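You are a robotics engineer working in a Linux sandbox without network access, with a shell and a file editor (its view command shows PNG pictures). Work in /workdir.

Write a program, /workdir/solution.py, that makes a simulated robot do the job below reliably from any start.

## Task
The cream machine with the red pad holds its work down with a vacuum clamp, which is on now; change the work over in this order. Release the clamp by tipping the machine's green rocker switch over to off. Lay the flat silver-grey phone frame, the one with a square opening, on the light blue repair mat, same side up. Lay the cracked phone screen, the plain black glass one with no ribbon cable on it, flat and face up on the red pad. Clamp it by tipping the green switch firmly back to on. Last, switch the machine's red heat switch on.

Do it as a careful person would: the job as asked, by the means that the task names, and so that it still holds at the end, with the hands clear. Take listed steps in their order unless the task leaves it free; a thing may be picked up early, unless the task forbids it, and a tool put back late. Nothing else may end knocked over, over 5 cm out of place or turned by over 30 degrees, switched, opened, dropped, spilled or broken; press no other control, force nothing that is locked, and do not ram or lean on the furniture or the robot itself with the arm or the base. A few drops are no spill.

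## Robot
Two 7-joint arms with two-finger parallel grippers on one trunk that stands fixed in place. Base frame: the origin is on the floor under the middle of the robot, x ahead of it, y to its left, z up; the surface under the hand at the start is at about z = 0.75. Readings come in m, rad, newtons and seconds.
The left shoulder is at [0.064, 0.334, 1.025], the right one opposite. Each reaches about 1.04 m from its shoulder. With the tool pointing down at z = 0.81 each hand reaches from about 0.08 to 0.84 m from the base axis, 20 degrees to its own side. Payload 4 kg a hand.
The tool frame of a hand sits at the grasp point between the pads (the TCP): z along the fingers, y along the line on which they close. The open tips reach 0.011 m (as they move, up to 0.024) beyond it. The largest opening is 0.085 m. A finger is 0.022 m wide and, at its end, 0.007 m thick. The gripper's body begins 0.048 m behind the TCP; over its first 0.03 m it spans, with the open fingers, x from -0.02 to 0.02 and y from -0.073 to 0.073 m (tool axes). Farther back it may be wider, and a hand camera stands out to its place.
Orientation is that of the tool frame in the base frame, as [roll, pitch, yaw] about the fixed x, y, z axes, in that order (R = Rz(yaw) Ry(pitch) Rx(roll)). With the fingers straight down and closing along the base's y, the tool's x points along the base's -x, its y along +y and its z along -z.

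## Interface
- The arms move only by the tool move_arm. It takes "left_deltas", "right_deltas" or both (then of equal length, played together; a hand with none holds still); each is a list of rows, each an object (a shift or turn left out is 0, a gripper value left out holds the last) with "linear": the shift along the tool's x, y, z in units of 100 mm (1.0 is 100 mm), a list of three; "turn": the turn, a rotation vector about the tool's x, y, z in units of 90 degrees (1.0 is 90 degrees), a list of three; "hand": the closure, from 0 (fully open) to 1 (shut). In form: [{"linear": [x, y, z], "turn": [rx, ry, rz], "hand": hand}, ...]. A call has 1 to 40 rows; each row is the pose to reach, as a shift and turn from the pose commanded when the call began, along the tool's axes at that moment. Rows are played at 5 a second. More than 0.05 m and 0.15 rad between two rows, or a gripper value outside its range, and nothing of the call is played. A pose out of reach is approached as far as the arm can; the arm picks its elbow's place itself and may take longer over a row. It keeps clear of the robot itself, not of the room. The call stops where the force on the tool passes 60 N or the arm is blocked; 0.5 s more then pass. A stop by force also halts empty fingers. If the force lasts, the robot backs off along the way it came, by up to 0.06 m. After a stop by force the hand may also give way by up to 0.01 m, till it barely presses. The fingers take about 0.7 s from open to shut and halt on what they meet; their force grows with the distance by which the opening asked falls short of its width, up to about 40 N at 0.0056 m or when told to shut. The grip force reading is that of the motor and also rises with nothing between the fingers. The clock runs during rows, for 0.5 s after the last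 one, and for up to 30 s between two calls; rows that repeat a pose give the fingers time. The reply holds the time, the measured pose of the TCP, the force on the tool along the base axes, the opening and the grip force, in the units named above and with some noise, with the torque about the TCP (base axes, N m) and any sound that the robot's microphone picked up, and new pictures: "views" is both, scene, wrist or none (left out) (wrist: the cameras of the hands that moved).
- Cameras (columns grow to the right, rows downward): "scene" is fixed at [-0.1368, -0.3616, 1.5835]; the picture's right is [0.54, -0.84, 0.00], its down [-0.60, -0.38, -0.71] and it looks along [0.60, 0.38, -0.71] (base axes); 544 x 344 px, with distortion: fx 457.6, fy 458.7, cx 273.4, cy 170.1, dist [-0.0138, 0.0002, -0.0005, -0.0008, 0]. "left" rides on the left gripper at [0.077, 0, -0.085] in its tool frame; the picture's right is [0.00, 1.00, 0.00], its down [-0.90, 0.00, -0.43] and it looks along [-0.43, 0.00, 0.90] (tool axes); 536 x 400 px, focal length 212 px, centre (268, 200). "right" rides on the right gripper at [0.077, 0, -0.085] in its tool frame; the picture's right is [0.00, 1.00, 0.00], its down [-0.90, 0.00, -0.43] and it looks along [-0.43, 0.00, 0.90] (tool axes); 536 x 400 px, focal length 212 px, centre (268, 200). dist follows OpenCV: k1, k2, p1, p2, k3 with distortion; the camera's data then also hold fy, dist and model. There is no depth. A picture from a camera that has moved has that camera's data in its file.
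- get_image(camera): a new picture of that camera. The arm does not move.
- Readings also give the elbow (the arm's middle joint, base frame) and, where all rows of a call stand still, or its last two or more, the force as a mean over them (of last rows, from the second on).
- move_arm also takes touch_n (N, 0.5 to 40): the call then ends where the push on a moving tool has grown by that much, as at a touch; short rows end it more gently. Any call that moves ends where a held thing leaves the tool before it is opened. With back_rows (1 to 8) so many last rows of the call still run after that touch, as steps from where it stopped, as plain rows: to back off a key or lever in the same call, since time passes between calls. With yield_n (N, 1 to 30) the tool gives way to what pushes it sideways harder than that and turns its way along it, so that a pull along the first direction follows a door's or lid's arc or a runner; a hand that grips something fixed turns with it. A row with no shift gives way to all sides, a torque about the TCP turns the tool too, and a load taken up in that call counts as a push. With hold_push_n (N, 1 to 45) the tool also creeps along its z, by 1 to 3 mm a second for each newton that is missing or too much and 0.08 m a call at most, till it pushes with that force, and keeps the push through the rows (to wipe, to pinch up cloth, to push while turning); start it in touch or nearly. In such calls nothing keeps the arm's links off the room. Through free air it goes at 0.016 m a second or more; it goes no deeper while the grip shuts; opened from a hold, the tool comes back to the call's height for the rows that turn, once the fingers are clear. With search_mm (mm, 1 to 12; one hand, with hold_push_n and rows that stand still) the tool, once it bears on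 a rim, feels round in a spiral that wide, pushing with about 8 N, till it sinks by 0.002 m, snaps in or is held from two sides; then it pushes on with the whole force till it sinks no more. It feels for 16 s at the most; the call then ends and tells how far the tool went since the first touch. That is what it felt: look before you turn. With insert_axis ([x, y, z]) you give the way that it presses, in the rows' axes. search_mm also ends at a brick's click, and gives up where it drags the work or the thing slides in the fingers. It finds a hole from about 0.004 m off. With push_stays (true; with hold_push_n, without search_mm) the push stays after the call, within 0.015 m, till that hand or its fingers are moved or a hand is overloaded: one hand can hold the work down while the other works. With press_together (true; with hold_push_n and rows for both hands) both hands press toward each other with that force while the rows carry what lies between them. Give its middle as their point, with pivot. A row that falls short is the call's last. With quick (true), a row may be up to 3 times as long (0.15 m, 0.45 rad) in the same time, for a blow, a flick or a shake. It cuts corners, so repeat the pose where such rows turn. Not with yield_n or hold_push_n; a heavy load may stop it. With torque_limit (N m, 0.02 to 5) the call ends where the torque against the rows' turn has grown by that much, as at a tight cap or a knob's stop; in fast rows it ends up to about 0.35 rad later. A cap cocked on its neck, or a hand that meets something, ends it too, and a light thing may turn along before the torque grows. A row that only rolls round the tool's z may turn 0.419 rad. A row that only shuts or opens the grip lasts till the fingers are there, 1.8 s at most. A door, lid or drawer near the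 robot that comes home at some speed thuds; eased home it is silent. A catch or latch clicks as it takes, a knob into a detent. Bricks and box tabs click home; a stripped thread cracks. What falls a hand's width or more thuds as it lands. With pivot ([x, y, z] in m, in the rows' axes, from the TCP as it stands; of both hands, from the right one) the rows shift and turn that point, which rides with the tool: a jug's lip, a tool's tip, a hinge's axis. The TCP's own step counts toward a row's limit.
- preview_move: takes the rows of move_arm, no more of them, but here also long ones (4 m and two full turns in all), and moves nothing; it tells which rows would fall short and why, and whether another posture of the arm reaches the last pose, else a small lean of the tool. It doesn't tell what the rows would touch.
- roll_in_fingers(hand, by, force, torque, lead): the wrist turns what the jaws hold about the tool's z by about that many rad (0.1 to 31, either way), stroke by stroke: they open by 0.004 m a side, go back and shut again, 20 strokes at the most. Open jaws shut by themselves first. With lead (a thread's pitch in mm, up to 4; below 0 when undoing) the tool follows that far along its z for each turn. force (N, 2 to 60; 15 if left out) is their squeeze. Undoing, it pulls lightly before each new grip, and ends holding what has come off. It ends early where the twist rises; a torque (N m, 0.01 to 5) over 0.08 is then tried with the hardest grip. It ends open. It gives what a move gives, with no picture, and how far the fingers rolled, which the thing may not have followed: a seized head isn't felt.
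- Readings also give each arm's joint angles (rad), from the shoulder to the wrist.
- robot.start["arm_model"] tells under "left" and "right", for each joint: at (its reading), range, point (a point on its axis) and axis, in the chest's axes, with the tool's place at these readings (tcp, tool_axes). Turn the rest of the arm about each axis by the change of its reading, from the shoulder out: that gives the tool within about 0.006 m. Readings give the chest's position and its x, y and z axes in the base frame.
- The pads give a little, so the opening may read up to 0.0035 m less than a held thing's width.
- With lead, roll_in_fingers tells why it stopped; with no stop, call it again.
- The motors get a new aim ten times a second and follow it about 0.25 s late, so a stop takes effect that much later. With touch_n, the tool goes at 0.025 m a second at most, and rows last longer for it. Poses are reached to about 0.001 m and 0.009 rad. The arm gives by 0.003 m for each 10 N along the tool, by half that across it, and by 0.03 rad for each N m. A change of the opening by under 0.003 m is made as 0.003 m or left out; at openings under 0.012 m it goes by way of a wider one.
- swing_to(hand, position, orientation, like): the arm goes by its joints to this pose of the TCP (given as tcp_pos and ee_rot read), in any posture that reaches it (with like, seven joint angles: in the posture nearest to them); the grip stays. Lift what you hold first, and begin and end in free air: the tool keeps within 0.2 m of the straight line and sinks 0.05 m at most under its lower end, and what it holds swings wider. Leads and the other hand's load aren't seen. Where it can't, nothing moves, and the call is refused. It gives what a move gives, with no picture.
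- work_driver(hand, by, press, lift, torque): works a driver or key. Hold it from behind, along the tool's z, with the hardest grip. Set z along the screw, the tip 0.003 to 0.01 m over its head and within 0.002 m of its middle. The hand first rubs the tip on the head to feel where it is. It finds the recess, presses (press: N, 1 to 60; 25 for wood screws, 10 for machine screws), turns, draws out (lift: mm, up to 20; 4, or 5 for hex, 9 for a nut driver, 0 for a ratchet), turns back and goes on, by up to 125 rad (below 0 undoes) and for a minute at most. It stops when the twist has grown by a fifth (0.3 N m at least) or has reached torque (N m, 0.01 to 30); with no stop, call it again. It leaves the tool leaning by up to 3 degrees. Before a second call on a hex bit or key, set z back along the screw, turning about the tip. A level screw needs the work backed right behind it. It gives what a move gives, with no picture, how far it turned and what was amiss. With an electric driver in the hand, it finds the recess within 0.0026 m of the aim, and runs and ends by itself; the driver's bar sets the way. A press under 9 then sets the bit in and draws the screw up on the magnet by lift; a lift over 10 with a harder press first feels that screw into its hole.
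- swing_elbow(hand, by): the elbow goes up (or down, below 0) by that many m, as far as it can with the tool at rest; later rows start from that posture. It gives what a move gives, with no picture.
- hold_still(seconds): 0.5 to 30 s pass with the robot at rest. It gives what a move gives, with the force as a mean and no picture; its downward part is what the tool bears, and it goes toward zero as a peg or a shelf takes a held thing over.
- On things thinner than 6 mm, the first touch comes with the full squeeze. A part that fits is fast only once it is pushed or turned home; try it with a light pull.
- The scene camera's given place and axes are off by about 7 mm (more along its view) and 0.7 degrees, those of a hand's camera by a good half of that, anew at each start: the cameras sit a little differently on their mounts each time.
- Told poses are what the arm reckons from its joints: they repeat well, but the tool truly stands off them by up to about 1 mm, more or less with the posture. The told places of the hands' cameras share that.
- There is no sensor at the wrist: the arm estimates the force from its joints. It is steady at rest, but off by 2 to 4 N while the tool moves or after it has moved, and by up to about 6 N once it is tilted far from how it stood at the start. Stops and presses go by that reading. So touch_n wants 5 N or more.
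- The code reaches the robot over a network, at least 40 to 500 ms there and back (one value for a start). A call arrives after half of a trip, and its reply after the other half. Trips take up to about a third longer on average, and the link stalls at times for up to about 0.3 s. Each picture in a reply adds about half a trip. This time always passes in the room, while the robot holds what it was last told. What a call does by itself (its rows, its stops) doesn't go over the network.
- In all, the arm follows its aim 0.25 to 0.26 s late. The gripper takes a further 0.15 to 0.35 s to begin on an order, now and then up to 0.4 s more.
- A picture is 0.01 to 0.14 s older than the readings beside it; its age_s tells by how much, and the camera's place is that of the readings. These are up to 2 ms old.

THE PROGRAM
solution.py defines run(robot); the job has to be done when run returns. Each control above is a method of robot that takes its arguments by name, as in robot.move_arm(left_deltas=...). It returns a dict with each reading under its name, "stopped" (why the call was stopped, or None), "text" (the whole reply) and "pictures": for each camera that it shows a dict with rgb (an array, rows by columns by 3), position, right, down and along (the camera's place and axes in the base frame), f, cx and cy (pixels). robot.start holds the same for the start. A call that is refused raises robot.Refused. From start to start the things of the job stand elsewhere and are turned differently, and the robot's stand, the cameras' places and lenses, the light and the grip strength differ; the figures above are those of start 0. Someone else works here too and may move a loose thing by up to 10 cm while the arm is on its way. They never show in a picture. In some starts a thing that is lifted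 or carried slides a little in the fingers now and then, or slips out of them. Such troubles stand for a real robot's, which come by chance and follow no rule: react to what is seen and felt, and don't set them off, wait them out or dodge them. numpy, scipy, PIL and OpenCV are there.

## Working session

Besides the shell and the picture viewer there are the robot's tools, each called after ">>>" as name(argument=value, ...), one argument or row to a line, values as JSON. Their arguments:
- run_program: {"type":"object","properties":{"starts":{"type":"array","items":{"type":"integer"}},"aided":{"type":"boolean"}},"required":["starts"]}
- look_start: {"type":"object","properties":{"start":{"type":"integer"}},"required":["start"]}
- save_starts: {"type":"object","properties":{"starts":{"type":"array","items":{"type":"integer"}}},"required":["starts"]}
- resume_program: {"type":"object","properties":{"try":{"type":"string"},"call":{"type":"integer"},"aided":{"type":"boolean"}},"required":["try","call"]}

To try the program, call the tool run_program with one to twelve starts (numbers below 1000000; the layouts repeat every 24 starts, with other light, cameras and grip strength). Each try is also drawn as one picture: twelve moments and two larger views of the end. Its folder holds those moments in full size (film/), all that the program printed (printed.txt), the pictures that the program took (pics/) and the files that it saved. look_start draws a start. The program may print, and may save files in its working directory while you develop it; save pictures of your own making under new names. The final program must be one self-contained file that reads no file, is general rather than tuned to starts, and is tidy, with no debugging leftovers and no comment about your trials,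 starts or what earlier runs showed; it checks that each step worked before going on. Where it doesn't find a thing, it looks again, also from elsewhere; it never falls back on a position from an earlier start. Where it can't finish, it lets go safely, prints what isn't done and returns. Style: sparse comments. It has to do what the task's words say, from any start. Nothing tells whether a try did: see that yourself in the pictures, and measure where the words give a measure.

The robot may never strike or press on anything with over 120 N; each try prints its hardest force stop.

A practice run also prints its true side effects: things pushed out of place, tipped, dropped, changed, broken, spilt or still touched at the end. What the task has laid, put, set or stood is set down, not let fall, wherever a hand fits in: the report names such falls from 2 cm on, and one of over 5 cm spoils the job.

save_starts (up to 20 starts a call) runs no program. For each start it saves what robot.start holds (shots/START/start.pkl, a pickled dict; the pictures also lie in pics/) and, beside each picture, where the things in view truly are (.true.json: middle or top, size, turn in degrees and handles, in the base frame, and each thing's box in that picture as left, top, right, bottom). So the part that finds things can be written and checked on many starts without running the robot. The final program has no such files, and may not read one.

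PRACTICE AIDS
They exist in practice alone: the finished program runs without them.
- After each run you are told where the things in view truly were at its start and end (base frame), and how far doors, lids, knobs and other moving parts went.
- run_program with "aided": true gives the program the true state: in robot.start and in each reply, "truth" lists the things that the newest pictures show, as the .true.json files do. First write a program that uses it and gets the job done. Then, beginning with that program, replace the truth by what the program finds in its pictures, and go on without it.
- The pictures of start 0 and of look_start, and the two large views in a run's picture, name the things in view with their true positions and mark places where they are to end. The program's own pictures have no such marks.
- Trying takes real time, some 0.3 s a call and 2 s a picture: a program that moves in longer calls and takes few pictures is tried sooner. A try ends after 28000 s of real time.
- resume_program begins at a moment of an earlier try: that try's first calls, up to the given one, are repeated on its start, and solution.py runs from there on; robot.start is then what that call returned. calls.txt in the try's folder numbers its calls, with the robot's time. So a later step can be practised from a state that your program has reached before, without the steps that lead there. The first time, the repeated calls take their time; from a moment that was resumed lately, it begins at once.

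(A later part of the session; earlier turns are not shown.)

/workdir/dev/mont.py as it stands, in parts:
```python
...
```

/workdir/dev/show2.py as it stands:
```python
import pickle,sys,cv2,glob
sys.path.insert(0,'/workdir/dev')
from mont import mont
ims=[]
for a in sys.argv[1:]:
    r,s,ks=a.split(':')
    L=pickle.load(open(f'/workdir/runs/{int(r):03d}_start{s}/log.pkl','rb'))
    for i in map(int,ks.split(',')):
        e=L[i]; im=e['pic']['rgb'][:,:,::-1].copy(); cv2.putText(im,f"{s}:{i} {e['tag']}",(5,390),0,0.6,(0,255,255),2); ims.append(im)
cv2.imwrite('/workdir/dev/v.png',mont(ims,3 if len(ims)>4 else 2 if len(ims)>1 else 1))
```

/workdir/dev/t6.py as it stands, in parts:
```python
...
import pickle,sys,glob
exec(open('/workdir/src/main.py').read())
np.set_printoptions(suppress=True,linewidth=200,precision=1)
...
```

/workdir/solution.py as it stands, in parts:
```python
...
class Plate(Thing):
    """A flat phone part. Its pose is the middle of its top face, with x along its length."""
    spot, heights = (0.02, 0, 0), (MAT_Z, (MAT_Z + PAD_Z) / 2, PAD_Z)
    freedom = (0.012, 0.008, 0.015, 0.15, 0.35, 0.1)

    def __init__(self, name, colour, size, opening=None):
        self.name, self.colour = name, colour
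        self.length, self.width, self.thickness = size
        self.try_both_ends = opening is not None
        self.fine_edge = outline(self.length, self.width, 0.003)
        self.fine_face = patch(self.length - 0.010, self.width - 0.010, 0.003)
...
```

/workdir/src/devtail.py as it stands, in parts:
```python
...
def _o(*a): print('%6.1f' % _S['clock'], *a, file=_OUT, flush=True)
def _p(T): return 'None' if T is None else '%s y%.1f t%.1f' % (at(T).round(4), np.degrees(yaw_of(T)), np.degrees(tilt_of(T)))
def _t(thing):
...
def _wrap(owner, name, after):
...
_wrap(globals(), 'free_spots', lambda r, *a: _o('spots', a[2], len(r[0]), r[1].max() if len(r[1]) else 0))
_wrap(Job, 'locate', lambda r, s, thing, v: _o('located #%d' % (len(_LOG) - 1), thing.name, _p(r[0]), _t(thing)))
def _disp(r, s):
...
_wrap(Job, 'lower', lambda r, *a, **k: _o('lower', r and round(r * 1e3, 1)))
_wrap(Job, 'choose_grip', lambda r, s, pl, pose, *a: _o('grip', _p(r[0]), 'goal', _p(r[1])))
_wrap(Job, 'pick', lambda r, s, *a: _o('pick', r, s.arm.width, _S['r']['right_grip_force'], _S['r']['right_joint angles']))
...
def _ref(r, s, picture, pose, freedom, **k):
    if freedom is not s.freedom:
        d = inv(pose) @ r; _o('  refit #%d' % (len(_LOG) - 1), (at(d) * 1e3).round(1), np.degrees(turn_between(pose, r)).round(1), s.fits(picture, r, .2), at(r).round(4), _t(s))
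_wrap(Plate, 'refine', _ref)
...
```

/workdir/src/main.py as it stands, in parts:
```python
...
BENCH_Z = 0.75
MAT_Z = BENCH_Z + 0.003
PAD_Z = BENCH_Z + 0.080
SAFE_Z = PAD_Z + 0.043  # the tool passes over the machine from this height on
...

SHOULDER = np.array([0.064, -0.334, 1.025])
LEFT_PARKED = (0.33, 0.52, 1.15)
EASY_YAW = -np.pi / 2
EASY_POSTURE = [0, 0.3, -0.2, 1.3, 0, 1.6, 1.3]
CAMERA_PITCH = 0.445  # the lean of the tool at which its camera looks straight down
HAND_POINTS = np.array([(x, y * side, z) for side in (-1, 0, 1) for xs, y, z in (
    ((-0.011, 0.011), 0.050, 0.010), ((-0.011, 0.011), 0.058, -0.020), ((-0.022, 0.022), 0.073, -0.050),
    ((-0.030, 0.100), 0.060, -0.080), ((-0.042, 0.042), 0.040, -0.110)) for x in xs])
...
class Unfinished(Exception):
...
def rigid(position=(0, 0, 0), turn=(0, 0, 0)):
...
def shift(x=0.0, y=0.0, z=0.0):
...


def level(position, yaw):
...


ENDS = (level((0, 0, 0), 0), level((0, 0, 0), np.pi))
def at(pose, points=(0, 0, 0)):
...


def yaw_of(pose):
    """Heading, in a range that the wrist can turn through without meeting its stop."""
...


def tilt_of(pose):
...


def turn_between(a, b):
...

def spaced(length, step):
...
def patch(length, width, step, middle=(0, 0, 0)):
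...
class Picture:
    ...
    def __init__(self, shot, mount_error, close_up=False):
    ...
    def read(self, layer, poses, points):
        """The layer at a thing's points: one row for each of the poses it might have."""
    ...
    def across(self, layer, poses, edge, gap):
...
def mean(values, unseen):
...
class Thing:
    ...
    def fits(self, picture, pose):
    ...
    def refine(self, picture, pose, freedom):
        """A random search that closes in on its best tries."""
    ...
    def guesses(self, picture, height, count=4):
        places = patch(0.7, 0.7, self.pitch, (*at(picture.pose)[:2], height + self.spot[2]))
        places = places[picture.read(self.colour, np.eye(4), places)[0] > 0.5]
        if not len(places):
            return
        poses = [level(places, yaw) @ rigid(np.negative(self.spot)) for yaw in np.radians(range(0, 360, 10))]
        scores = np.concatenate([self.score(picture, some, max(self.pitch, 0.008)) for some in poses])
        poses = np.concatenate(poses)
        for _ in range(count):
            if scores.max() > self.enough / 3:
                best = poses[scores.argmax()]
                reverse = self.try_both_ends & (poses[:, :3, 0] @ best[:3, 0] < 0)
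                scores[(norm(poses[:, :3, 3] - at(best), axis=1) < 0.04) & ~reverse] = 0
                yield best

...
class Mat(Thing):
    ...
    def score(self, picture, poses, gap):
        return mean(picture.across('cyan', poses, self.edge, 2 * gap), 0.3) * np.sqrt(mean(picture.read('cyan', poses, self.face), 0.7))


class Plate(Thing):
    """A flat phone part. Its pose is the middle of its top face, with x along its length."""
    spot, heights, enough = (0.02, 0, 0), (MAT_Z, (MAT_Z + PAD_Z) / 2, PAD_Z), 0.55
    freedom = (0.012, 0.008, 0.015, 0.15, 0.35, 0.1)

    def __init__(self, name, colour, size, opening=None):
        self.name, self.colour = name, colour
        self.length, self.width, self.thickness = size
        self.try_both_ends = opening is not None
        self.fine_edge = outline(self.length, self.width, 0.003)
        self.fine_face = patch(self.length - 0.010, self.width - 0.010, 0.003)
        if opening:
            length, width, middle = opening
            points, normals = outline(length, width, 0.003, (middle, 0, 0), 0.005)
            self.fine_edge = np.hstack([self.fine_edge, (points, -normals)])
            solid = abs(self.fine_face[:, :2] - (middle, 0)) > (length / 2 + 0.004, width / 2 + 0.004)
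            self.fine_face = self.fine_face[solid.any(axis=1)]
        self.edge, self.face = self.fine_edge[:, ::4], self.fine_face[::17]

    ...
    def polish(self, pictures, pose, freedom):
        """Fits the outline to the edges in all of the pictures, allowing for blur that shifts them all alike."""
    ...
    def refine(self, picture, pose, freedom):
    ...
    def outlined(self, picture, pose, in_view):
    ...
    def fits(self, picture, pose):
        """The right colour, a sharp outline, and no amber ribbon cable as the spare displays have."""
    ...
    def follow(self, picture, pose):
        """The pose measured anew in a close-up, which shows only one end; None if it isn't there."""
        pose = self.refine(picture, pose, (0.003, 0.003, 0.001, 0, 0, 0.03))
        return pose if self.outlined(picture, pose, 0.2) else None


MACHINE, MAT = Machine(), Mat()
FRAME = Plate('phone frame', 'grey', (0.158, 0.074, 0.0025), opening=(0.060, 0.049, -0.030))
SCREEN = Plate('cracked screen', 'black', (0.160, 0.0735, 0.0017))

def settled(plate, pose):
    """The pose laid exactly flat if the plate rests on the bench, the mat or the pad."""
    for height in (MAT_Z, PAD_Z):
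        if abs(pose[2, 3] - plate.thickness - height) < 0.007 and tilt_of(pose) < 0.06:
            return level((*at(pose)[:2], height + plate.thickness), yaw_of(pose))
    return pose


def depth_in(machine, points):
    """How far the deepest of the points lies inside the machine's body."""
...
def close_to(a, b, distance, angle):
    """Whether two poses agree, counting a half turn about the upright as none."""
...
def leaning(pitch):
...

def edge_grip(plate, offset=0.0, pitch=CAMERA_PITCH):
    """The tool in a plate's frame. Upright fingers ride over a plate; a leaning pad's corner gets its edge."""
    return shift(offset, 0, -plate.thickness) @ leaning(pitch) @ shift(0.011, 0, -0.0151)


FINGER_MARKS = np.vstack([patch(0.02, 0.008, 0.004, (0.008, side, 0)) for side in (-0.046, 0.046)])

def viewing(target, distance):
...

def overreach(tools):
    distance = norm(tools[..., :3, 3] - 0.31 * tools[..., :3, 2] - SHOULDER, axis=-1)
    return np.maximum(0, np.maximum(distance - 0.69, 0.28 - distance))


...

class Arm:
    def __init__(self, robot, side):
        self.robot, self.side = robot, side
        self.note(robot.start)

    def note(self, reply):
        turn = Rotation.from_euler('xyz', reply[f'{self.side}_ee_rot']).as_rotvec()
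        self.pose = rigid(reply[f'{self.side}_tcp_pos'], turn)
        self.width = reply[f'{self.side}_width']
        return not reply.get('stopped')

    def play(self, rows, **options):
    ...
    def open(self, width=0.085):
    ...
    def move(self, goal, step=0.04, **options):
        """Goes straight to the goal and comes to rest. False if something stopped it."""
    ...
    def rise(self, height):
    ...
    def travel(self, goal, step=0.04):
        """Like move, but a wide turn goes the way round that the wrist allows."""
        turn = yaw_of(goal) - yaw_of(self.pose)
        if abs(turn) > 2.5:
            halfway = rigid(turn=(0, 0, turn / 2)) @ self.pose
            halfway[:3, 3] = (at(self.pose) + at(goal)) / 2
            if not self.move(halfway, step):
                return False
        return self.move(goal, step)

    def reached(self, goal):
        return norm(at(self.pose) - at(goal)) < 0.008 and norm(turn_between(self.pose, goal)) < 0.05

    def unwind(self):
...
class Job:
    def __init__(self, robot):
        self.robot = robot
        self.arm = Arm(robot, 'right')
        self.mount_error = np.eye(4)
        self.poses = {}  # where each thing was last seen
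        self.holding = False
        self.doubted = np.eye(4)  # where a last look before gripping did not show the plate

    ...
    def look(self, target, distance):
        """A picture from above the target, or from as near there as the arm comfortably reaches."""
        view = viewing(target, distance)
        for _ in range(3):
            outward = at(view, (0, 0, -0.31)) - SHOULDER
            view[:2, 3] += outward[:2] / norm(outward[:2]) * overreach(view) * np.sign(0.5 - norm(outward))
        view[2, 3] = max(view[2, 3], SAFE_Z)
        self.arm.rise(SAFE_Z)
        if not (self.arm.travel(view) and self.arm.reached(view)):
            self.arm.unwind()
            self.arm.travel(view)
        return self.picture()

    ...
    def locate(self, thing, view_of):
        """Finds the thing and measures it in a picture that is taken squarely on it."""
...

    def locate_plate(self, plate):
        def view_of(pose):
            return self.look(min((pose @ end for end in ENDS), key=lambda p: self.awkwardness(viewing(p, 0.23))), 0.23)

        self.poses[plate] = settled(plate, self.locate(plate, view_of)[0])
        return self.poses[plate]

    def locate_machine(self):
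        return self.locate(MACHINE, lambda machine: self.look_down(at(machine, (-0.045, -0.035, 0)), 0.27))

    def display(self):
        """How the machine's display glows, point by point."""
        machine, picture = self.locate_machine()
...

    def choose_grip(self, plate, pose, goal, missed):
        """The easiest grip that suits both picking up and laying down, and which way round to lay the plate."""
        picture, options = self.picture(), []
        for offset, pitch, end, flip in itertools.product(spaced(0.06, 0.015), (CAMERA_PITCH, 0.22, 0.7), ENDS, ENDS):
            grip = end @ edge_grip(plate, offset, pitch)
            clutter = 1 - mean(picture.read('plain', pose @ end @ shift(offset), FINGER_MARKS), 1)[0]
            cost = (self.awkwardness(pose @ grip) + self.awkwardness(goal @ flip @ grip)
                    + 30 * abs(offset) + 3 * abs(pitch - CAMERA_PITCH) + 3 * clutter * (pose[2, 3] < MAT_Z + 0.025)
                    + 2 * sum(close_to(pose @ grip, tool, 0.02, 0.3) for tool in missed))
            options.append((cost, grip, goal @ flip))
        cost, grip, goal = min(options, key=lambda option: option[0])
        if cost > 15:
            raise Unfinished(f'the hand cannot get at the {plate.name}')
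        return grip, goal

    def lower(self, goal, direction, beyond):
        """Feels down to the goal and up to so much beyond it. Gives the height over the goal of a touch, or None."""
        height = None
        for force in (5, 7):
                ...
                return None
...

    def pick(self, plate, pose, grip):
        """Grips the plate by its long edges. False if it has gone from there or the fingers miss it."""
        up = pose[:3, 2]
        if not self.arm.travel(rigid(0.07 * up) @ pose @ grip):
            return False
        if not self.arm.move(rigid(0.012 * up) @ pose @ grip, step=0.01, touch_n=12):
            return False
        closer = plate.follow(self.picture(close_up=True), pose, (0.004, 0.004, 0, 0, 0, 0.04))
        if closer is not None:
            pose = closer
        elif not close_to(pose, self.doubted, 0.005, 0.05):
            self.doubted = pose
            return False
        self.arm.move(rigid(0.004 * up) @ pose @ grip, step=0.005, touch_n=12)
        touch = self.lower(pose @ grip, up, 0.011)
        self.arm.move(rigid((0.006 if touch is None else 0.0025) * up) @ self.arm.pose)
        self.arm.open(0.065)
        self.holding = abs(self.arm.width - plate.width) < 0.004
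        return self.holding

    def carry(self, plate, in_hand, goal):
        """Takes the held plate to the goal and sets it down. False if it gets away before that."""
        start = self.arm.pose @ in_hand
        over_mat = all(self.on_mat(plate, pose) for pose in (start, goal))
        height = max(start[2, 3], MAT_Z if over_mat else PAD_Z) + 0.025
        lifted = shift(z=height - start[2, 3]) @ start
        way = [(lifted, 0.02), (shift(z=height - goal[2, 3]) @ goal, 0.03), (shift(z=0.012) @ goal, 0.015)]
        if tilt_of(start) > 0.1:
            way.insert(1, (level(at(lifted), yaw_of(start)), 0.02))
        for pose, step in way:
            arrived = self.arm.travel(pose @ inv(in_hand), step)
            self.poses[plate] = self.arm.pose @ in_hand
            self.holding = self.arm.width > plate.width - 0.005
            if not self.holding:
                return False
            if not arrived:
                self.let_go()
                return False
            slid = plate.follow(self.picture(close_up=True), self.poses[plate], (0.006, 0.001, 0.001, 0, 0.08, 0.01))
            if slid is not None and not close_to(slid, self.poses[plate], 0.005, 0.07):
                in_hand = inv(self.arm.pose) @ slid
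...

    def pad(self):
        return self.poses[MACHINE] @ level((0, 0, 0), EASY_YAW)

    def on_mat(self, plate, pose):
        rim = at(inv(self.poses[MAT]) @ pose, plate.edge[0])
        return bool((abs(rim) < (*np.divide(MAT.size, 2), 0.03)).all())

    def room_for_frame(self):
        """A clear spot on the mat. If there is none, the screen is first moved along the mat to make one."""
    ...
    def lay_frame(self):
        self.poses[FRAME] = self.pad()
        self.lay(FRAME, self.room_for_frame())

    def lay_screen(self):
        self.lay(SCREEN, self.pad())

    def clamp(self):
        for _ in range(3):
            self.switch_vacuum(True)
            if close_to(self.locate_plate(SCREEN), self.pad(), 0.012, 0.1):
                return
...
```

```bash
cd /workdir && python - <<'EOF'
s=open('src/main.py').read()
def rep(a,b,n=1):
    global s
    assert s.count(a)==n,(a,s.count(a))
    s=s.replace(a,b)
def between(a,b,new):
    global s
    i=s.index(a); j=s.index(b,i)
    s=s[:i]+new+s[j:]
rep("    spot, heights, enough = (0.02, 0, 0), (MAT_Z, (MAT_Z + PAD_Z) / 2, PAD_Z), 0.55","    spot, heights = (0.02, 0, 0), (MAT_Z, (MAT_Z + PAD_Z) / 2, PAD_Z)")
rep('''    def __init__(self, name, colour, size, opening=None):
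        self.name, self.colour = name, colour
''','''    def __init__(self, name, colour, size, enough, opening=None):
        self.name, self.colour, self.enough = name, colour, enough
''')
rep("(0.158, 0.074, 0.0025), opening","(0.158, 0.074, 0.0025), enough=0.55, opening")
rep("(0.160, 0.0735, 0.0017))","(0.160, 0.0735, 0.0017), enough=0.62)")
rep("if scores.max() > self.enough / 3:","if scores.max() > self.enough / 4:")
rep('''        return mean(picture.across('cyan', poses, self.edge, 2 * gap), 0.3) * np.sqrt(mean(picture.read('cyan', poses, self.face), 0.7))
''','''        edge = mean(picture.across('cyan', poses, self.edge, 2 * gap), 0.3)
        return edge * np.sqrt(mean(picture.read('cyan', poses, self.face), 0.7))
''')
rep("< 0.007 and tilt_of(pose) < 0.06:","< 0.005 and tilt_of(pose) < 0.04:")
rep('''SHOULDER = np.array([0.064, -0.334, 1.025])
''','''SHOULDER = np.array([0.064, -0.334, 1.025])
UPPER_ARM, FOREARM, HAND = 0.42, 0.314, 0.31
''')
rep('''    return shift(offset, 0, -plate.thickness) @ leaning(pitch) @ shift(0.011, 0, -0.0151)
''','''    return shift(offset, 0, -plate.thickness) @ leaning(pitch) @ shift(0.011 * np.sign(pitch), 0, -0.0151)
''')
between("def overreach(","class Arm:",'''def to_wrist(tools):
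    return tools[..., :3, 3] - HAND * tools[..., :3, 2] - SHOULDER


def overreach(tools):
    distance = norm(to_wrist(tools), axis=-1)
    return np.maximum(0, np.maximum(distance - 0.69, 0.28 - distance))


def wrist_bend(tool):
    """The angle between forearm and hand with the elbow up. A straight wrist steers and feels badly."""
    way = to_wrist(tool)
    reach = norm(way)
    dip = np.arccos(np.clip((reach ** 2 + FOREARM ** 2 - UPPER_ARM ** 2) / (2 * reach * FOREARM), -1, 1))
    dip -= np.arcsin(way[2] / reach)
    return np.arccos(tool[:3, 2] @ (*np.cos(dip) * way[:2] / norm(way[:2]), -np.sin(dip)))


def awkwardness(tool, machine):
    """A cost for a tool pose: large if it is hard to reach, infinite if it puts the hand into the machine."""
    if depth_in(machine, at(tool, HAND_POINTS)) > 0.003:
        return np.inf
    yaw, lean = yaw_of(tool), np.pi - tilt_of(tool)
    return (200 * overreach(tool) + 10 * max(0.5 - wrist_bend(tool), 0) + 30 * max(lean - 0.8, 0)
            + 0.5 * abs(yaw - EASY_YAW) + 10 * (not -5.4 < yaw < 0.15))


''')
rep("((-0.011, 0.011), 0.050, 0.010)","((-0.011, 0.011), 0.050, 0.005)")
rep('''        self.width = reply[f'{self.side}_width']
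''','''        self.width = reply[f'{self.side}_width']
        self.wrist_flipped = reply[f'{self.side}_joint angles'][5] < 0.05
''')
rep("outward = at(view, (0, 0, -0.31)) - SHOULDER","outward = to_wrist(view)")
rep('''        if not (self.arm.travel(view) and self.arm.reached(view)):''','''        if self.arm.wrist_flipped or not self.arm.travel(view):''')
rep('''        """Like move, but a wide turn goes the way round that the wrist allows."""''','''        """Like move, but a wide turn goes the way round that the wrist allows. False if it falls short."""''')
rep('''        return self.move(goal, step)

    def reached(self, goal):
        return norm(at(self.pose) - at(goal)) < 0.008 and norm(turn_between(self.pose, goal)) < 0.05
''','''        return self.move(goal, step) and close_to(self.pose, goal, 0.008, 0.05)
''')
rep("        self.holding = False\n        self.doubted","        self.held = None  # the pose of the held plate in the tool's frame\n        self.doubted")
between("    def locate_plate(","    def locate_machine(",'''    def locate_plate(self, plate):
        """As locate, with a second picture from aside to tell the plate's height and tilt."""
        def easiest(targets):
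            return min(targets, key=lambda target: self.awkwardness(viewing(target, 0.23)))

        pose, picture = self.locate(plate, lambda pose: self.look(easiest(pose @ end for end in ENDS), 0.23))
        facing = easiest(pose @ end for end in ENDS)
        aside = self.look(easiest(facing @ shift(0.09, side) for side in (-0.06, 0.06)), 0.23)
        self.poses[plate] = settled(plate, plate.polish([picture, aside], pose, plate.freedom))
        return self.poses[plate]

''')
between("    def choose_grip(","    def lower(",'''    def choose_grip(self, plate, pose, goal, missed):
        """The easiest grip that suits both picking up and laying down, and which way round to lay the plate."""
        picture, options = self.picture(), []
        for offset, pitch, end, flip in itertools.product(spaced(0.09, 0.015), GRIP_PITCHES, ENDS, ENDS):
            grip = end @ edge_grip(plate, offset, pitch)
            clutter = 1 - mean(picture.read('plain', pose @ end @ shift(offset), FINGER_MARKS), 1)[0]
            cost = (self.awkwardness(pose @ grip) + self.awkwardness(goal @ flip @ grip)
                    + 40 * abs(offset) + abs(pitch - GRIP_PITCHES[0]) + 3 * clutter * (pose[2, 3] < MAT_Z + 0.025)
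                    + 2 * sum(close_to(pose @ grip, tool, 0.02, 0.3) for tool in missed))
            options.append((cost, grip, goal @ flip))
        cost, grip, goal = min(options, key=lambda option: option[0])
        if cost > 25:
            raise Unfinished(f'the hand cannot get at the {plate.name}')
        return grip, goal

''')
rep("HAND_POINTS = ","GRIP_PITCHES = (0.44, 0.33, 0.22, -0.22)\nHAND_POINTS = ")
rep("def edge_grip(plate, offset=0.0, pitch=CAMERA_PITCH):","def edge_grip(plate, offset=0.0, pitch=GRIP_PITCHES[0]):")
rep("patch(0.02, 0.008, 0.004, (0.008, side, 0))","patch(0.036, 0.008, 0.004, (0, side, 0))")
between("    def pick(","    def pad(",'''    def pick(self, plate, pose, grip):
        """Grips the plate by its long edges. False if it has gone from there or the fingers miss it."""
        up = pose[:3, 2]
        if not (self.arm.travel(rigid(0.08 * up) @ pose @ grip)
                and self.arm.move(rigid(0.014 * up) @ pose @ grip, step=0.01, touch_n=12)):
            return False
        closer = plate.follow(self.picture(close_up=True), pose)
        if closer is None and not close_to(pose, self.doubted, 0.005, 0.05):
            self.doubted = pose
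            return False
        pose = pose if closer is None else closer
        self.arm.move(rigid(0.007 * up) @ pose @ grip, step=0.005, touch_n=12)
        touch = self.lower(pose @ grip, up, 0.011)
        if touch is not None and touch > 0.005:
            return False
        self.arm.move(rigid((0.006 if touch is None else 0.0025) * up) @ self.arm.pose)
        self.arm.open(0.065)
        if abs(self.arm.width - plate.width) < 0.004:
            self.held = inv(self.arm.pose) @ pose
        return self.held is not None

    def way(self, start, goal):
        """The poses to carry a plate through: low over the bench, and squarely over the machine's side."""
        machine = self.poses[MACHINE]

        def over(pose):
            near_machine = depth_in(machine, [(*at(pose)[:2], BENCH_Z)]) > -0.092
            return level((*at(pose)[:2], PAD_Z + 0.018 if near_machine else BENCH_Z + 0.04), yaw_of(pose))

        low, high = sorted((over(start), over(goal)), key=lambda pose: pose[2, 3])
        step = []
        if high[2, 3] > low[2, 3]:
            side = np.sign(at(inv(machine) @ low)[1])
            yaw = min((yaw_of(self.pad() @ end) for end in ENDS), key=lambda yaw: abs(yaw - yaw_of(high)))
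            step = [level((*at(machine, (0, side * out, 0))[:2], pose[2, 3]), yaw)
                    for out, pose in ((0.06, high), (0.21, high), (0.21, low))
                    if out > side * at(inv(machine) @ high)[1] - 0.03]
            step = step if over(start)[2, 3] == high[2, 3] else step[::-1]
        lifted = shift(z=over(start)[2, 3] - start[2, 3]) @ start
        return [lifted, over(start), *step, over(goal), shift(z=0.014) @ goal]

    def carry(self, plate, goal):
        """Takes the held plate to the goal and sets it down. False if it gets away before that."""
        for pose in self.way(self.arm.pose @ self.held, goal):
            if close_to(self.arm.pose @ self.held, pose, 0.004, 0.03):
                continue
            arrived = self.arm.travel(pose @ inv(self.held), step=0.025)
            if not self.still_holds(plate):
                return False
            if not arrived:
                self.let_go()
                return False
        seen = plate.follow(self.picture(close_up=True), self.arm.pose @ self.held)
        if seen is not None and not close_to(seen, self.arm.pose @ self.held, 0.004, 0.05):
            self.held = inv(self.arm.pose) @ seen
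        self.lower(goal @ inv(self.held), goal[:3, 2], 0.007)
        return self.still_holds(plate)

    def still_holds(self, plate):
        self.poses[plate] = self.arm.pose @ self.held
        if self.arm.width < plate.width - 0.005:
            self.held = None
        return self.held is not None

    def let_go(self):
        """Sets whatever is held down where it is, and lifts the open hand clear."""
        if self.held is not None:
            self.arm.move(shift(z=BENCH_Z - self.arm.pose[2, 3]) @ self.arm.pose, step=0.003, touch_n=6)
        self.release()

    def release(self):
        self.arm.open()
        self.held = None
        self.arm.rise(SAFE_Z)

    def lay(self, plate, spot):
        """Lays the plate flat at the spot, and takes it up again until it is seen to lie there."""
        goal = spot @ shift(z=plate.thickness)
        pose, missed = self.locate_plate(plate), []
        for _ in range(14):
            grip, goal = self.choose_grip(plate, pose, goal, missed)
            if not self.pick(plate, pose, grip):
                missed.append(pose @ grip)
            set_down = self.held is not None and self.carry(plate, goal)
            self.release()
            pose = self.locate_plate(plate)
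            if set_down and close_to(pose, goal, 0.006, 0.06):
                return
        raise Unfinished(f'the {plate.name} does not lie where it should')

''')
rep('''        pose = self.refine(picture, pose, (0.003, 0.003, 0.001, 0, 0, 0.03))
        return pose if self.outlined(picture, pose, 0.2) else None
''','''        seen = self.refine(picture, pose, (0.003, 0.003, 0.001, 0, 0, 0.03))
        return seen @ shift(z=at(inv(seen) @ pose)[2]) if self.outlined(picture, seen, 0.2) else None
''')
rep('''        self.lay(FRAME, self.room_for_frame())

    def lay_screen(self):
        self.lay(SCREEN, self.pad())
''','''        self.lay(FRAME, self.room_for_frame())

    def lay_screen(self):
        frame_spot = self.poses[FRAME] @ shift(z=-FRAME.thickness)
        self.lay(SCREEN, self.pad())
        frame = self.locate_plate(FRAME)
        if tilt_of(frame) > 0.06 or not self.on_mat(FRAME, frame):
            self.lay(FRAME, frame_spot)
''')
rep("        return bool((abs(rim) < (*np.divide(MAT.size, 2), 0.03)).all())","        return (abs(rim) < np.divide((*MAT.size, 0), 2) + 0.007).all()")
open('src/main.py','w').write(s)

s=open('src/devtail.py').read()
rep("_wrap(Job, 'locate', lambda r, s, thing, v: _o('located #%d' % (len(_LOG) - 1), thing.name, _p(r[0]), _t(thing)))",
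"_wrap(Job, 'locate', lambda r, s, thing, v: isinstance(thing, Plate) or _o('located #%d' % (len(_LOG) - 1), thing.name, _p(r[0]), _t(thing)))\n_wrap(globals(), 'settled', lambda r, thing, pose: _o('located #%d' % (len(_LOG) - 2), thing.name, _p(pose), _t(thing)))")
rep("s.fits(picture, r, .2)","s.outlined(picture, r, .2)")
rep("_o('grip', _p(r[0]), 'goal', _p(r[1]))","_o('grip', _p(r[0]), '%+.2f' % r[0][2, 0], 'bend %.2f' % wrist_bend(pose @ r[0]), 'goal', _p(r[1]))")
open('src/devtail.py','w').write(s)
EOF
cat > src/droptail.py <<'EOF'

# ---- development only: let a plate go on its way, to practise the recovery ----
_travel = Arm.travel; _D = {'n': {}, 'plate': None, 'rng': None}
_carry = Job.carry
def _carry2(self, plate, *a):
    if _D['rng'] is None: _D['rng'] = np.random.default_rng(int(self.robot.start['pictures']['right']['rgb'].astype(int).sum()) + SEED)
    _D['plate'] = plate; _D['y'] = at(self.poses[MACHINE])[1] + _D['rng'].uniform(*RANGE)
    try: return _carry(self, plate, *a)
    finally: _D['plate'] = None
Job.carry = _carry2
def _travel2(self, goal, step=0.04):
    pl = _D['plate']
    if pl is not None and _D['n'].get(pl.name, 0) < DROPS:
        share = (_D['y'] - at(self.pose)[1]) / (at(goal)[1] - at(self.pose)[1] + 1e-9)
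        if 0 < share < 1:
            _D['n'][pl.name] = _D['n'].get(pl.name, 0) + 1
            mid = self.pose @ rigid(share * at(inv(self.pose) @ goal), share * turn_between(self.pose, goal))
            self.move(mid, step); self.open(0.08); self.open(0.065)
            _o('DROP', pl.name, at(mid))
            return False
    return _travel(self, goal, step)
Arm.travel = _travel2
EOF
cat > dev/brief.sh <<'EOF'
#!/bin/bash
# short account of the troubles in run folders
for d in "$@"; do echo "== $d"; grep -v "machine \[\|display\|stop [0-9]* the force\|calib\|spots\|repair mat\|refit.*True\|carry\|^ *File\|^    [a-z~ ]" $d/out.txt | tail -n +2 | awk '{ if ($0 ~ /False|left the|stop|DROP|swing|LET GO|Unfinished|Error/) on=1; if (on) print; if ($0 ~ /pick True/) on=0 }' | sed 's/the held thing left the tool; the commanded pose is now th./SLIP /; s/  */ /g' | cut -c1-135; done
EOF
chmod +x dev/brief.sh
(cat src/main.py src/devtail.py src/droptail.py; echo "SEED=0; RANGE=(0.10,0.20); DROPS=1") > solution.py; python -c "import solution"; rm -f out.txt
```

```text
(no output)
```

>>> run_program(
  starts=[11,12,21,5],
  aided=true,
)

```text
start 11: the program ran to its end; ended at 328 s after 195 calls; force stops 0; side effects: none; picture: runs/024_start11/film.png
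truly, at the start (base frame, m): vacuum switch middle [0.35, -0.155, 0.811], turned to 9.0 degrees (shut -9.0, open 9.0); phone midframe middle [0.438, -0.246, 0.832], turned 86.0 degrees; silicone repair mat middle [0.447, 0.201, 0.753], turned -90.0 degrees; cracked phone screen middle [0.347, 0.263, 0.754], turned -93.0 degrees; separator pad top [0.45, -0.205, 0.83], turned -90.0 degrees; heat switch middle [0.35, -0.125, 0.811], turned to -9.0 degrees (shut -9.0, open 9.0); temperature dial middle [0.349, -0.275, 0.818], turned to 0.0 degrees (shut 0.0, open 270.0); heated screen separator middle [0.412, -0.205, 0.79], turned -90.0 degrees; tweezer leaf middle [0.389, 0.071, 0.757], turned to -0.0 degrees (shut 0.0, open 3.0); small glue tube middle [0.377, 0.042, 0.757], turned -142.0 degrees; cross precision screwdriver middle [0.437, 0.06, 0.759], turned 26.0 degrees; flux syringe middle [0.43, 0.033, 0.759], turned 26.0 degrees; black tweezers middle [0.387, 0.068, 0.754], turned -132.0 degrees; flux brush middle [0.452, 0.056, 0.756], turned 26.0 degrees; steel probe middle [0.448, 0.076, 0.755], turned 18.0 degrees; cleaning brush middle [0.458, 0.126, 0.761], turned 45.0 degrees
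truly, at the end (base frame, m): vacuum switch middle [0.35, -0.155, 0.811], turned to 9.0 degrees (shut -9.0, open 9.0); phone midframe middle [0.371, 0.152, 0.754], turned 61.0 degrees; silicone repair mat middle [0.446, 0.201, 0.753], turned -90.0 degrees; cracked phone screen middle [0.448, -0.207, 0.831], turned -91.0 degrees; separator pad top [0.45, -0.205, 0.83], turned -90.0 degrees; heat switch middle [0.35, -0.125, 0.811], turned to 9.0 degrees (shut -9.0, open 9.0); temperature dial middle [0.349, -0.275, 0.818], turned to 0.0 degrees (shut 0.0, open 270.0); heated screen separator middle [0.412, -0.205, 0.79], turned -90.0 degrees; curing box lid middle [0.454, -0.5, 0.804], turned to -0.0 degrees (shut 0.0, open 105.0); uv curing box middle [0.426, -0.5, 0.773], turned -90.0 degrees; heated screen separator cord middle [0.611, -0.195, 0.76]; flat precision screwdriver middle [0.555, -0.072, 0.755], turned 3.0 degrees; star precision screwdriver middle [0.55, -0.045, 0.755], turned -6.0 degrees; flux syringe middle [0.43, 0.033, 0.759], turned 25.0 degrees; small glue tube middle [0.377, 0.042, 0.757], turned -142.0 degrees; cross precision screwdriver middle [0.437, 0.06, 0.759], turned 26.0 degrees
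truly, parts that move: vacuum switch turns from -9 (shut) to 9 (open) degrees: 9 at the start, -9 to 9 on the way, 9 at the end; heat switch turns from -9 (shut) to 9 (open) degrees: -9 at the start, -9 to 9 on the way, 9 at the end; temperature dial turns from 0 (shut) to 270 (open) degrees: 0 at the start, 0 to 0 on the way, 0 at the end; tweezer leaf turns from 0 (shut) to 3 (open) degrees: -0 at the start, -0 to -0 on the way, -0 at the end; curing box lid turns from 0 (shut) to 105 (open) degrees: -0 at the start, -0 to -0 on the way, -0 at the end; curing start button slides from 0 (shut) to 3 (open) mm: -0 at the start, -0 to -0 on the way, -0 at the end; glass cleaner spray trigger turns from 0 (shut) to 20 (open) degrees: -0 at the start, -0 to -0 on the way, -0 at the end
Done: the frame is on the mat, the screen is clamped on the pad and the heat is on.

start 12: the program ran to its end; ended at 330 s after 195 calls; force stops 0; side effects: none; picture: runs/024_start12/film.png
truly, at the start (base frame, m): vacuum switch middle [0.35, -0.155, 0.811], turned to 9.0 degrees (shut -9.0, open 9.0); phone midframe middle [0.444, -0.242, 0.832], turned -122.0 degrees; silicone repair mat middle [0.447, 0.202, 0.753], turned -90.0 degrees; cracked phone screen middle [0.347, 0.263, 0.754], turned -93.0 degrees; separator pad top [0.45, -0.205, 0.83], turned -90.0 degrees; heat switch middle [0.35, -0.125, 0.811], turned to -9.0 degrees (shut -9.0, open 9.0); temperature dial middle [0.349, -0.275, 0.818], turned to -0.0 degrees (shut 0.0, open 270.0); heated screen separator middle [0.412, -0.205, 0.79], turned -90.0 degrees; tweezer leaf middle [0.389, 0.071, 0.757], turned to -0.0 degrees (shut 0.0, open 3.0); black tweezers middle [0.387, 0.068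, 0.754], turned -132.0 degrees; small glue tube middle [0.377, 0.042, 0.757], turned -142.0 degrees; cross precision screwdriver middle [0.437, 0.06, 0.759], turned 26.0 degrees; cleaning brush middle [0.458, 0.126, 0.761], turned 45.0 degrees; flux syringe middle [0.43, 0.033, 0.759], turned 26.0 degrees; steel probe middle [0.448, 0.076, 0.755], turned 18.0 degrees; nylon pry stick middle [0.452, 0.09, 0.754], turned 26.0 degrees
truly, at the end (base frame, m): vacuum switch middle [0.35, -0.155, 0.811], turned to 9.0 degrees (shut -9.0, open 9.0); phone midframe middle [0.341, 0.158, 0.754], turned -90.0 degrees; silicone repair mat middle [0.447, 0.202, 0.753], turned -90.0 degrees; cracked phone screen middle [0.45, -0.206, 0.831], turned -90.0 degrees; separator pad top [0.45, -0.205, 0.83], turned -90.0 degrees; heat switch middle [0.35, -0.125, 0.811], turned to 9.0 degrees (shut -9.0, open 9.0); temperature dial middle [0.349, -0.275, 0.818], turned to 0.0 degrees (shut 0.0, open 270.0); heated screen separator middle [0.413, -0.205, 0.79], turned -90.0 degrees; curing box lid middle [0.454, -0.5, 0.804], turned to -0.0 degrees (shut 0.0, open 105.0); uv curing box middle [0.426, -0.5, 0.773], turned -90.0 degrees; heated screen separator cord middle [0.611, -0.195, 0.76]; flat precision screwdriver middle [0.555, -0.072, 0.755], turned 3.0 degrees; star precision screwdriver middle [0.55, -0.045, 0.755], turned -6.0 degrees; flux syringe middle [0.43, 0.033, 0.759], turned 26.0 degrees; small glue tube middle [0.377, 0.042, 0.757], turned -142.0 degrees; cross precision screwdriver middle [0.437, 0.06, 0.759], turned 26.0 degrees
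truly, parts that move: vacuum switch turns from -9 (shut) to 9 (open) degrees: 9 at the start, -9 to 9 on the way, 9 at the end; heat switch turns from -9 (shut) to 9 (open) degrees: -9 at the start, -9 to 9 on the way, 9 at the end; temperature dial turns from 0 (shut) to 270 (open) degrees: -0 at the start, -0 to -0 on the way, 0 at the end; tweezer leaf turns from 0 (shut) to 3 (open) degrees: -0 at the start, -0 to -0 on the way, -0 at the end; focus knob turns from 0 (shut) to 270 (open) degrees: 269.8 at the start, 269.8 to 269.8 on the way, 269.8 at the end; microscope head slides from 0 (shut) to 30 (open) mm: 30 at the start, 30 to 30 on the way, 30 at the end; glass cleaner spray trigger turns from 0 (shut) to 20 (open) degrees: -0 at the start, -0 to -0 on the way, -0 at the end; curing box lid turns from 0 (shut) to 105 (open) degrees: -0 at the start, -0 to -0 on the way, -0 at the end
Done: the frame is on the mat, the screen is clamped on the pad and the heat is on.

start 21: the program ran to its end; ended at 294 s after 151 calls; force stops 0; side effects: midframe tipped; picture: runs/024_start21/film.png
truly, at the start (base frame, m): vacuum switch middle [0.4, -0.205, 0.811], turned to 9.0 degrees (shut -9.0, open 9.0); phone midframe middle [0.483, -0.265, 0.832], turned 75.0 degrees; silicone repair mat middle [0.497, 0.151, 0.753], turned -90.0 degrees; cracked phone screen middle [0.397, 0.213, 0.754], turned -93.0 degrees; separator pad top [0.5, -0.255, 0.83], turned -90.0 degrees; heat switch middle [0.4, -0.175, 0.811], turned to -9.0 degrees (shut -9.0, open 9.0); temperature dial middle [0.399, -0.325, 0.818], turned to 0.0 degrees (shut 0.0, open 270.0); heated screen separator middle [0.462, -0.255, 0.79], turned -90.0 degrees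; cross precision screwdriver middle [0.487, 0.01, 0.759], turned 26.0 degrees; tweezer leaf middle [0.439, 0.021, 0.757], turned to -0.0 degrees (shut 0.0, open 3.0); cleaning brush middle [0.508, 0.076, 0.761], turned 45.0 degrees; flux syringe middle [0.48, -0.017, 0.759], turned 26.0 degrees; black tweezers middle [0.437, 0.018, 0.754], turned -132.0 degrees; flux brush middle [0.502, 0.006, 0.756], turned 26.0 degrees; steel probe middle [0.498, 0.026, 0.755], turned 18.0 degrees; small glue tube middle [0.427, -0.008, 0.757], turned -142.0 degrees
truly, at the end (base frame, m): vacuum switch middle [0.4, -0.205, 0.811], turned to -9.0 degrees (shut -9.0, open 9.0); phone midframe middle [0.484, -0.133, 0.809], turned 79.0 degrees; silicone repair mat middle [0.497, 0.151, 0.753], turned -90.0 degrees; cracked phone screen middle [0.428, 0.276, 0.755], turned -96.0 degrees; separator pad top [0.5, -0.255, 0.83], turned -90.0 degrees; heat switch middle [0.4, -0.175, 0.811], turned to -9.0 degrees (shut -9.0, open 9.0); side key middle [0.499, 0.277, 0.754], turned -90.0 degrees; speaker mesh strip middle [0.503, 0.282, 0.753], turned -90.0 degrees; steel opening pick middle [0.524, 0.239, 0.753], turned -90.0 degrees; polyimide tape strip middle [0.532, 0.246, 0.754], turned -90.0 degrees; camera lens cover middle [0.54, 0.259, 0.755], turned -90.0 degrees; plastic opening pick middle [0.542, 0.271, 0.753], turned -30.0 degrees; plastic opening pick middle [0.547, 0.272, 0.754], turned -5.0 degrees; old glue string middle [0.547, 0.289, 0.754], turned -90.0 degrees; sensor flex board middle [0.515, 0.355, 0.755], turned -90.0 degrees; vibration motor middle [0.552, 0.319, 0.754], turned -90.0 degrees
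truly, parts that move: vacuum switch turns from -9 (shut) to 9 (open) degrees: 9 at the start, -9 to 9 on the way, -9 at the end; heat switch turns from -9 (shut) to 9 (open) degrees: -9 at the start, -9 to -9 on the way, -9 at the end; temperature dial turns from 0 (shut) to 270 (open) degrees: 0 at the start, 0 to 0 on the way, 0 at the end; tweezer leaf turns from 0 (shut) to 3 (open) degrees: -0 at the start, -0 to -0 on the way, -0 at the end; microscope head slides from 0 (shut) to 30 (open) mm: 30 at the start, 30 to 30 on the way, 30 at the end; focus knob turns from 0 (shut) to 270 (open) degrees: 269.8 at the start, 269.8 to 269.8 on the way, 269.8 at the end; curing box lid turns from 0 (shut) to 105 (open) degrees: -0 at the start, -0 to -0 on the way, -0 at the end; curing start button slides from 0 (shut) to 3 (open) mm: -0 at the start, -0 to -0 on the way, -0 at the end
Stopped: the phone frame was not found. Not done: lay the frame on the mat, lay the screen on the pad, clamp the screen, switch the heat on.

start 5: the program ran to its end; ended at 348 s after 208 calls; force stops 0; side effects: none; picture: runs/024_start5/film.png
truly, at the start (base frame, m): vacuum switch middle [0.3, -0.205, 0.811], turned to 9.0 degrees (shut -9.0, open 9.0); phone midframe middle [0.38, -0.257, 0.832], turned 87.0 degrees; silicone repair mat middle [0.397, 0.151, 0.753], turned -90.0 degrees; cracked phone screen middle [0.297, 0.213, 0.754], turned -93.0 degrees; separator pad top [0.4, -0.255, 0.83], turned -90.0 degrees; heat switch middle [0.3, -0.175, 0.811], turned to -9.0 degrees (shut -9.0, open 9.0); glass cleaner spray trigger middle [0.69, -0.125, 0.93], turned to -0.0 degrees (shut 0.0, open 20.0); curing box lid middle [0.404, -0.55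, 0.804], turned to -0.0 degrees (shut 0.0, open 105.0); temperature dial middle [0.299, -0.325, 0.818], turned to 0.0 degrees (shut 0.0, open 270.0); uv curing box middle [0.376, -0.55, 0.773], turned -90.0 degrees; glass cleaner spray middle [0.66, -0.12, 0.862], turned 170.0 degrees; heated screen separator middle [0.362, -0.255, 0.79], turned -90.0 degrees; test button middle [0.599, 0.015, 0.77], slid to -0.0 (shut 0.0, open 0.003); phone circuit board middle [0.52, 0.084, 0.754], turned -88.0 degrees; battery tester middle [0.634, 0.045, 0.759], turned -90.0 degrees; phone circuit board middle [0.476, 0.076, 0.754], turned -92.0 degrees
truly, at the end (base frame, m): vacuum switch middle [0.3, -0.205, 0.811], turned to 9.0 degrees (shut -9.0, open 9.0); phone midframe middle [0.291, 0.104, 0.754], turned 90.0 degrees; silicone repair mat middle [0.397, 0.151, 0.753], turned -90.0 degrees; cracked phone screen middle [0.403, -0.258, 0.831], turned -90.0 degrees; separator pad top [0.4, -0.255, 0.83], turned -90.0 degrees; heat switch middle [0.3, -0.175, 0.811], turned to 9.0 degrees (shut -9.0, open 9.0); temperature dial middle [0.299, -0.325, 0.818], turned to 0.0 degrees (shut 0.0, open 270.0); heated screen separator middle [0.362, -0.255, 0.79], turned -90.0 degrees; curing box lid middle [0.404, -0.55, 0.804], turned to -0.0 degrees (shut 0.0, open 105.0); uv curing box middle [0.376, -0.55, 0.773], turned -90.0 degrees; heated screen separator cord middle [0.561, -0.245, 0.76]; flat precision screwdriver middle [0.506, -0.122, 0.755], turned 3.0 degrees; star precision screwdriver middle [0.5, -0.095, 0.755], turned -3.0 degrees; curing start button middle [0.316, -0.63, 0.798], slid to -0.0 (shut 0.0, open 0.003); flux syringe middle [0.38, -0.017, 0.759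], turned 25.0 degrees; small glue tube middle [0.327, -0.008, 0.757], turned -142.0 degrees
truly, parts that move: vacuum switch turns from -9 (shut) to 9 (open) degrees: 9 at the start, -9 to 9 on the way, 9 at the end; heat switch turns from -9 (shut) to 9 (open) degrees: -9 at the start, -9 to 9 on the way, 9 at the end; glass cleaner spray trigger turns from 0 (shut) to 20 (open) degrees: -0 at the start, -0 to -0 on the way, -0 at the end; curing box lid turns from 0 (shut) to 105 (open) degrees: -0 at the start, -0 to -0 on the way, -0 at the end; temperature dial turns from 0 (shut) to 270 (open) degrees: 0 at the start, 0 to 0 on the way, 0 at the end; test button slides from 0 (shut) to 3 (open) mm: -0 at the start, -0 to -0 on the way, -0 at the end; curing start button slides from 0 (shut) to 3 (open) mm: -0 at the start, -0 to -0 on the way, -0 at the end; tweezer leaf turns from 0 (shut) to 3 (open) degrees: -0 at the start, -0 to -0 on the way, -0 at the end
Done: the frame is on the mat, the screen is clamped on the pad and the heat is on.
```

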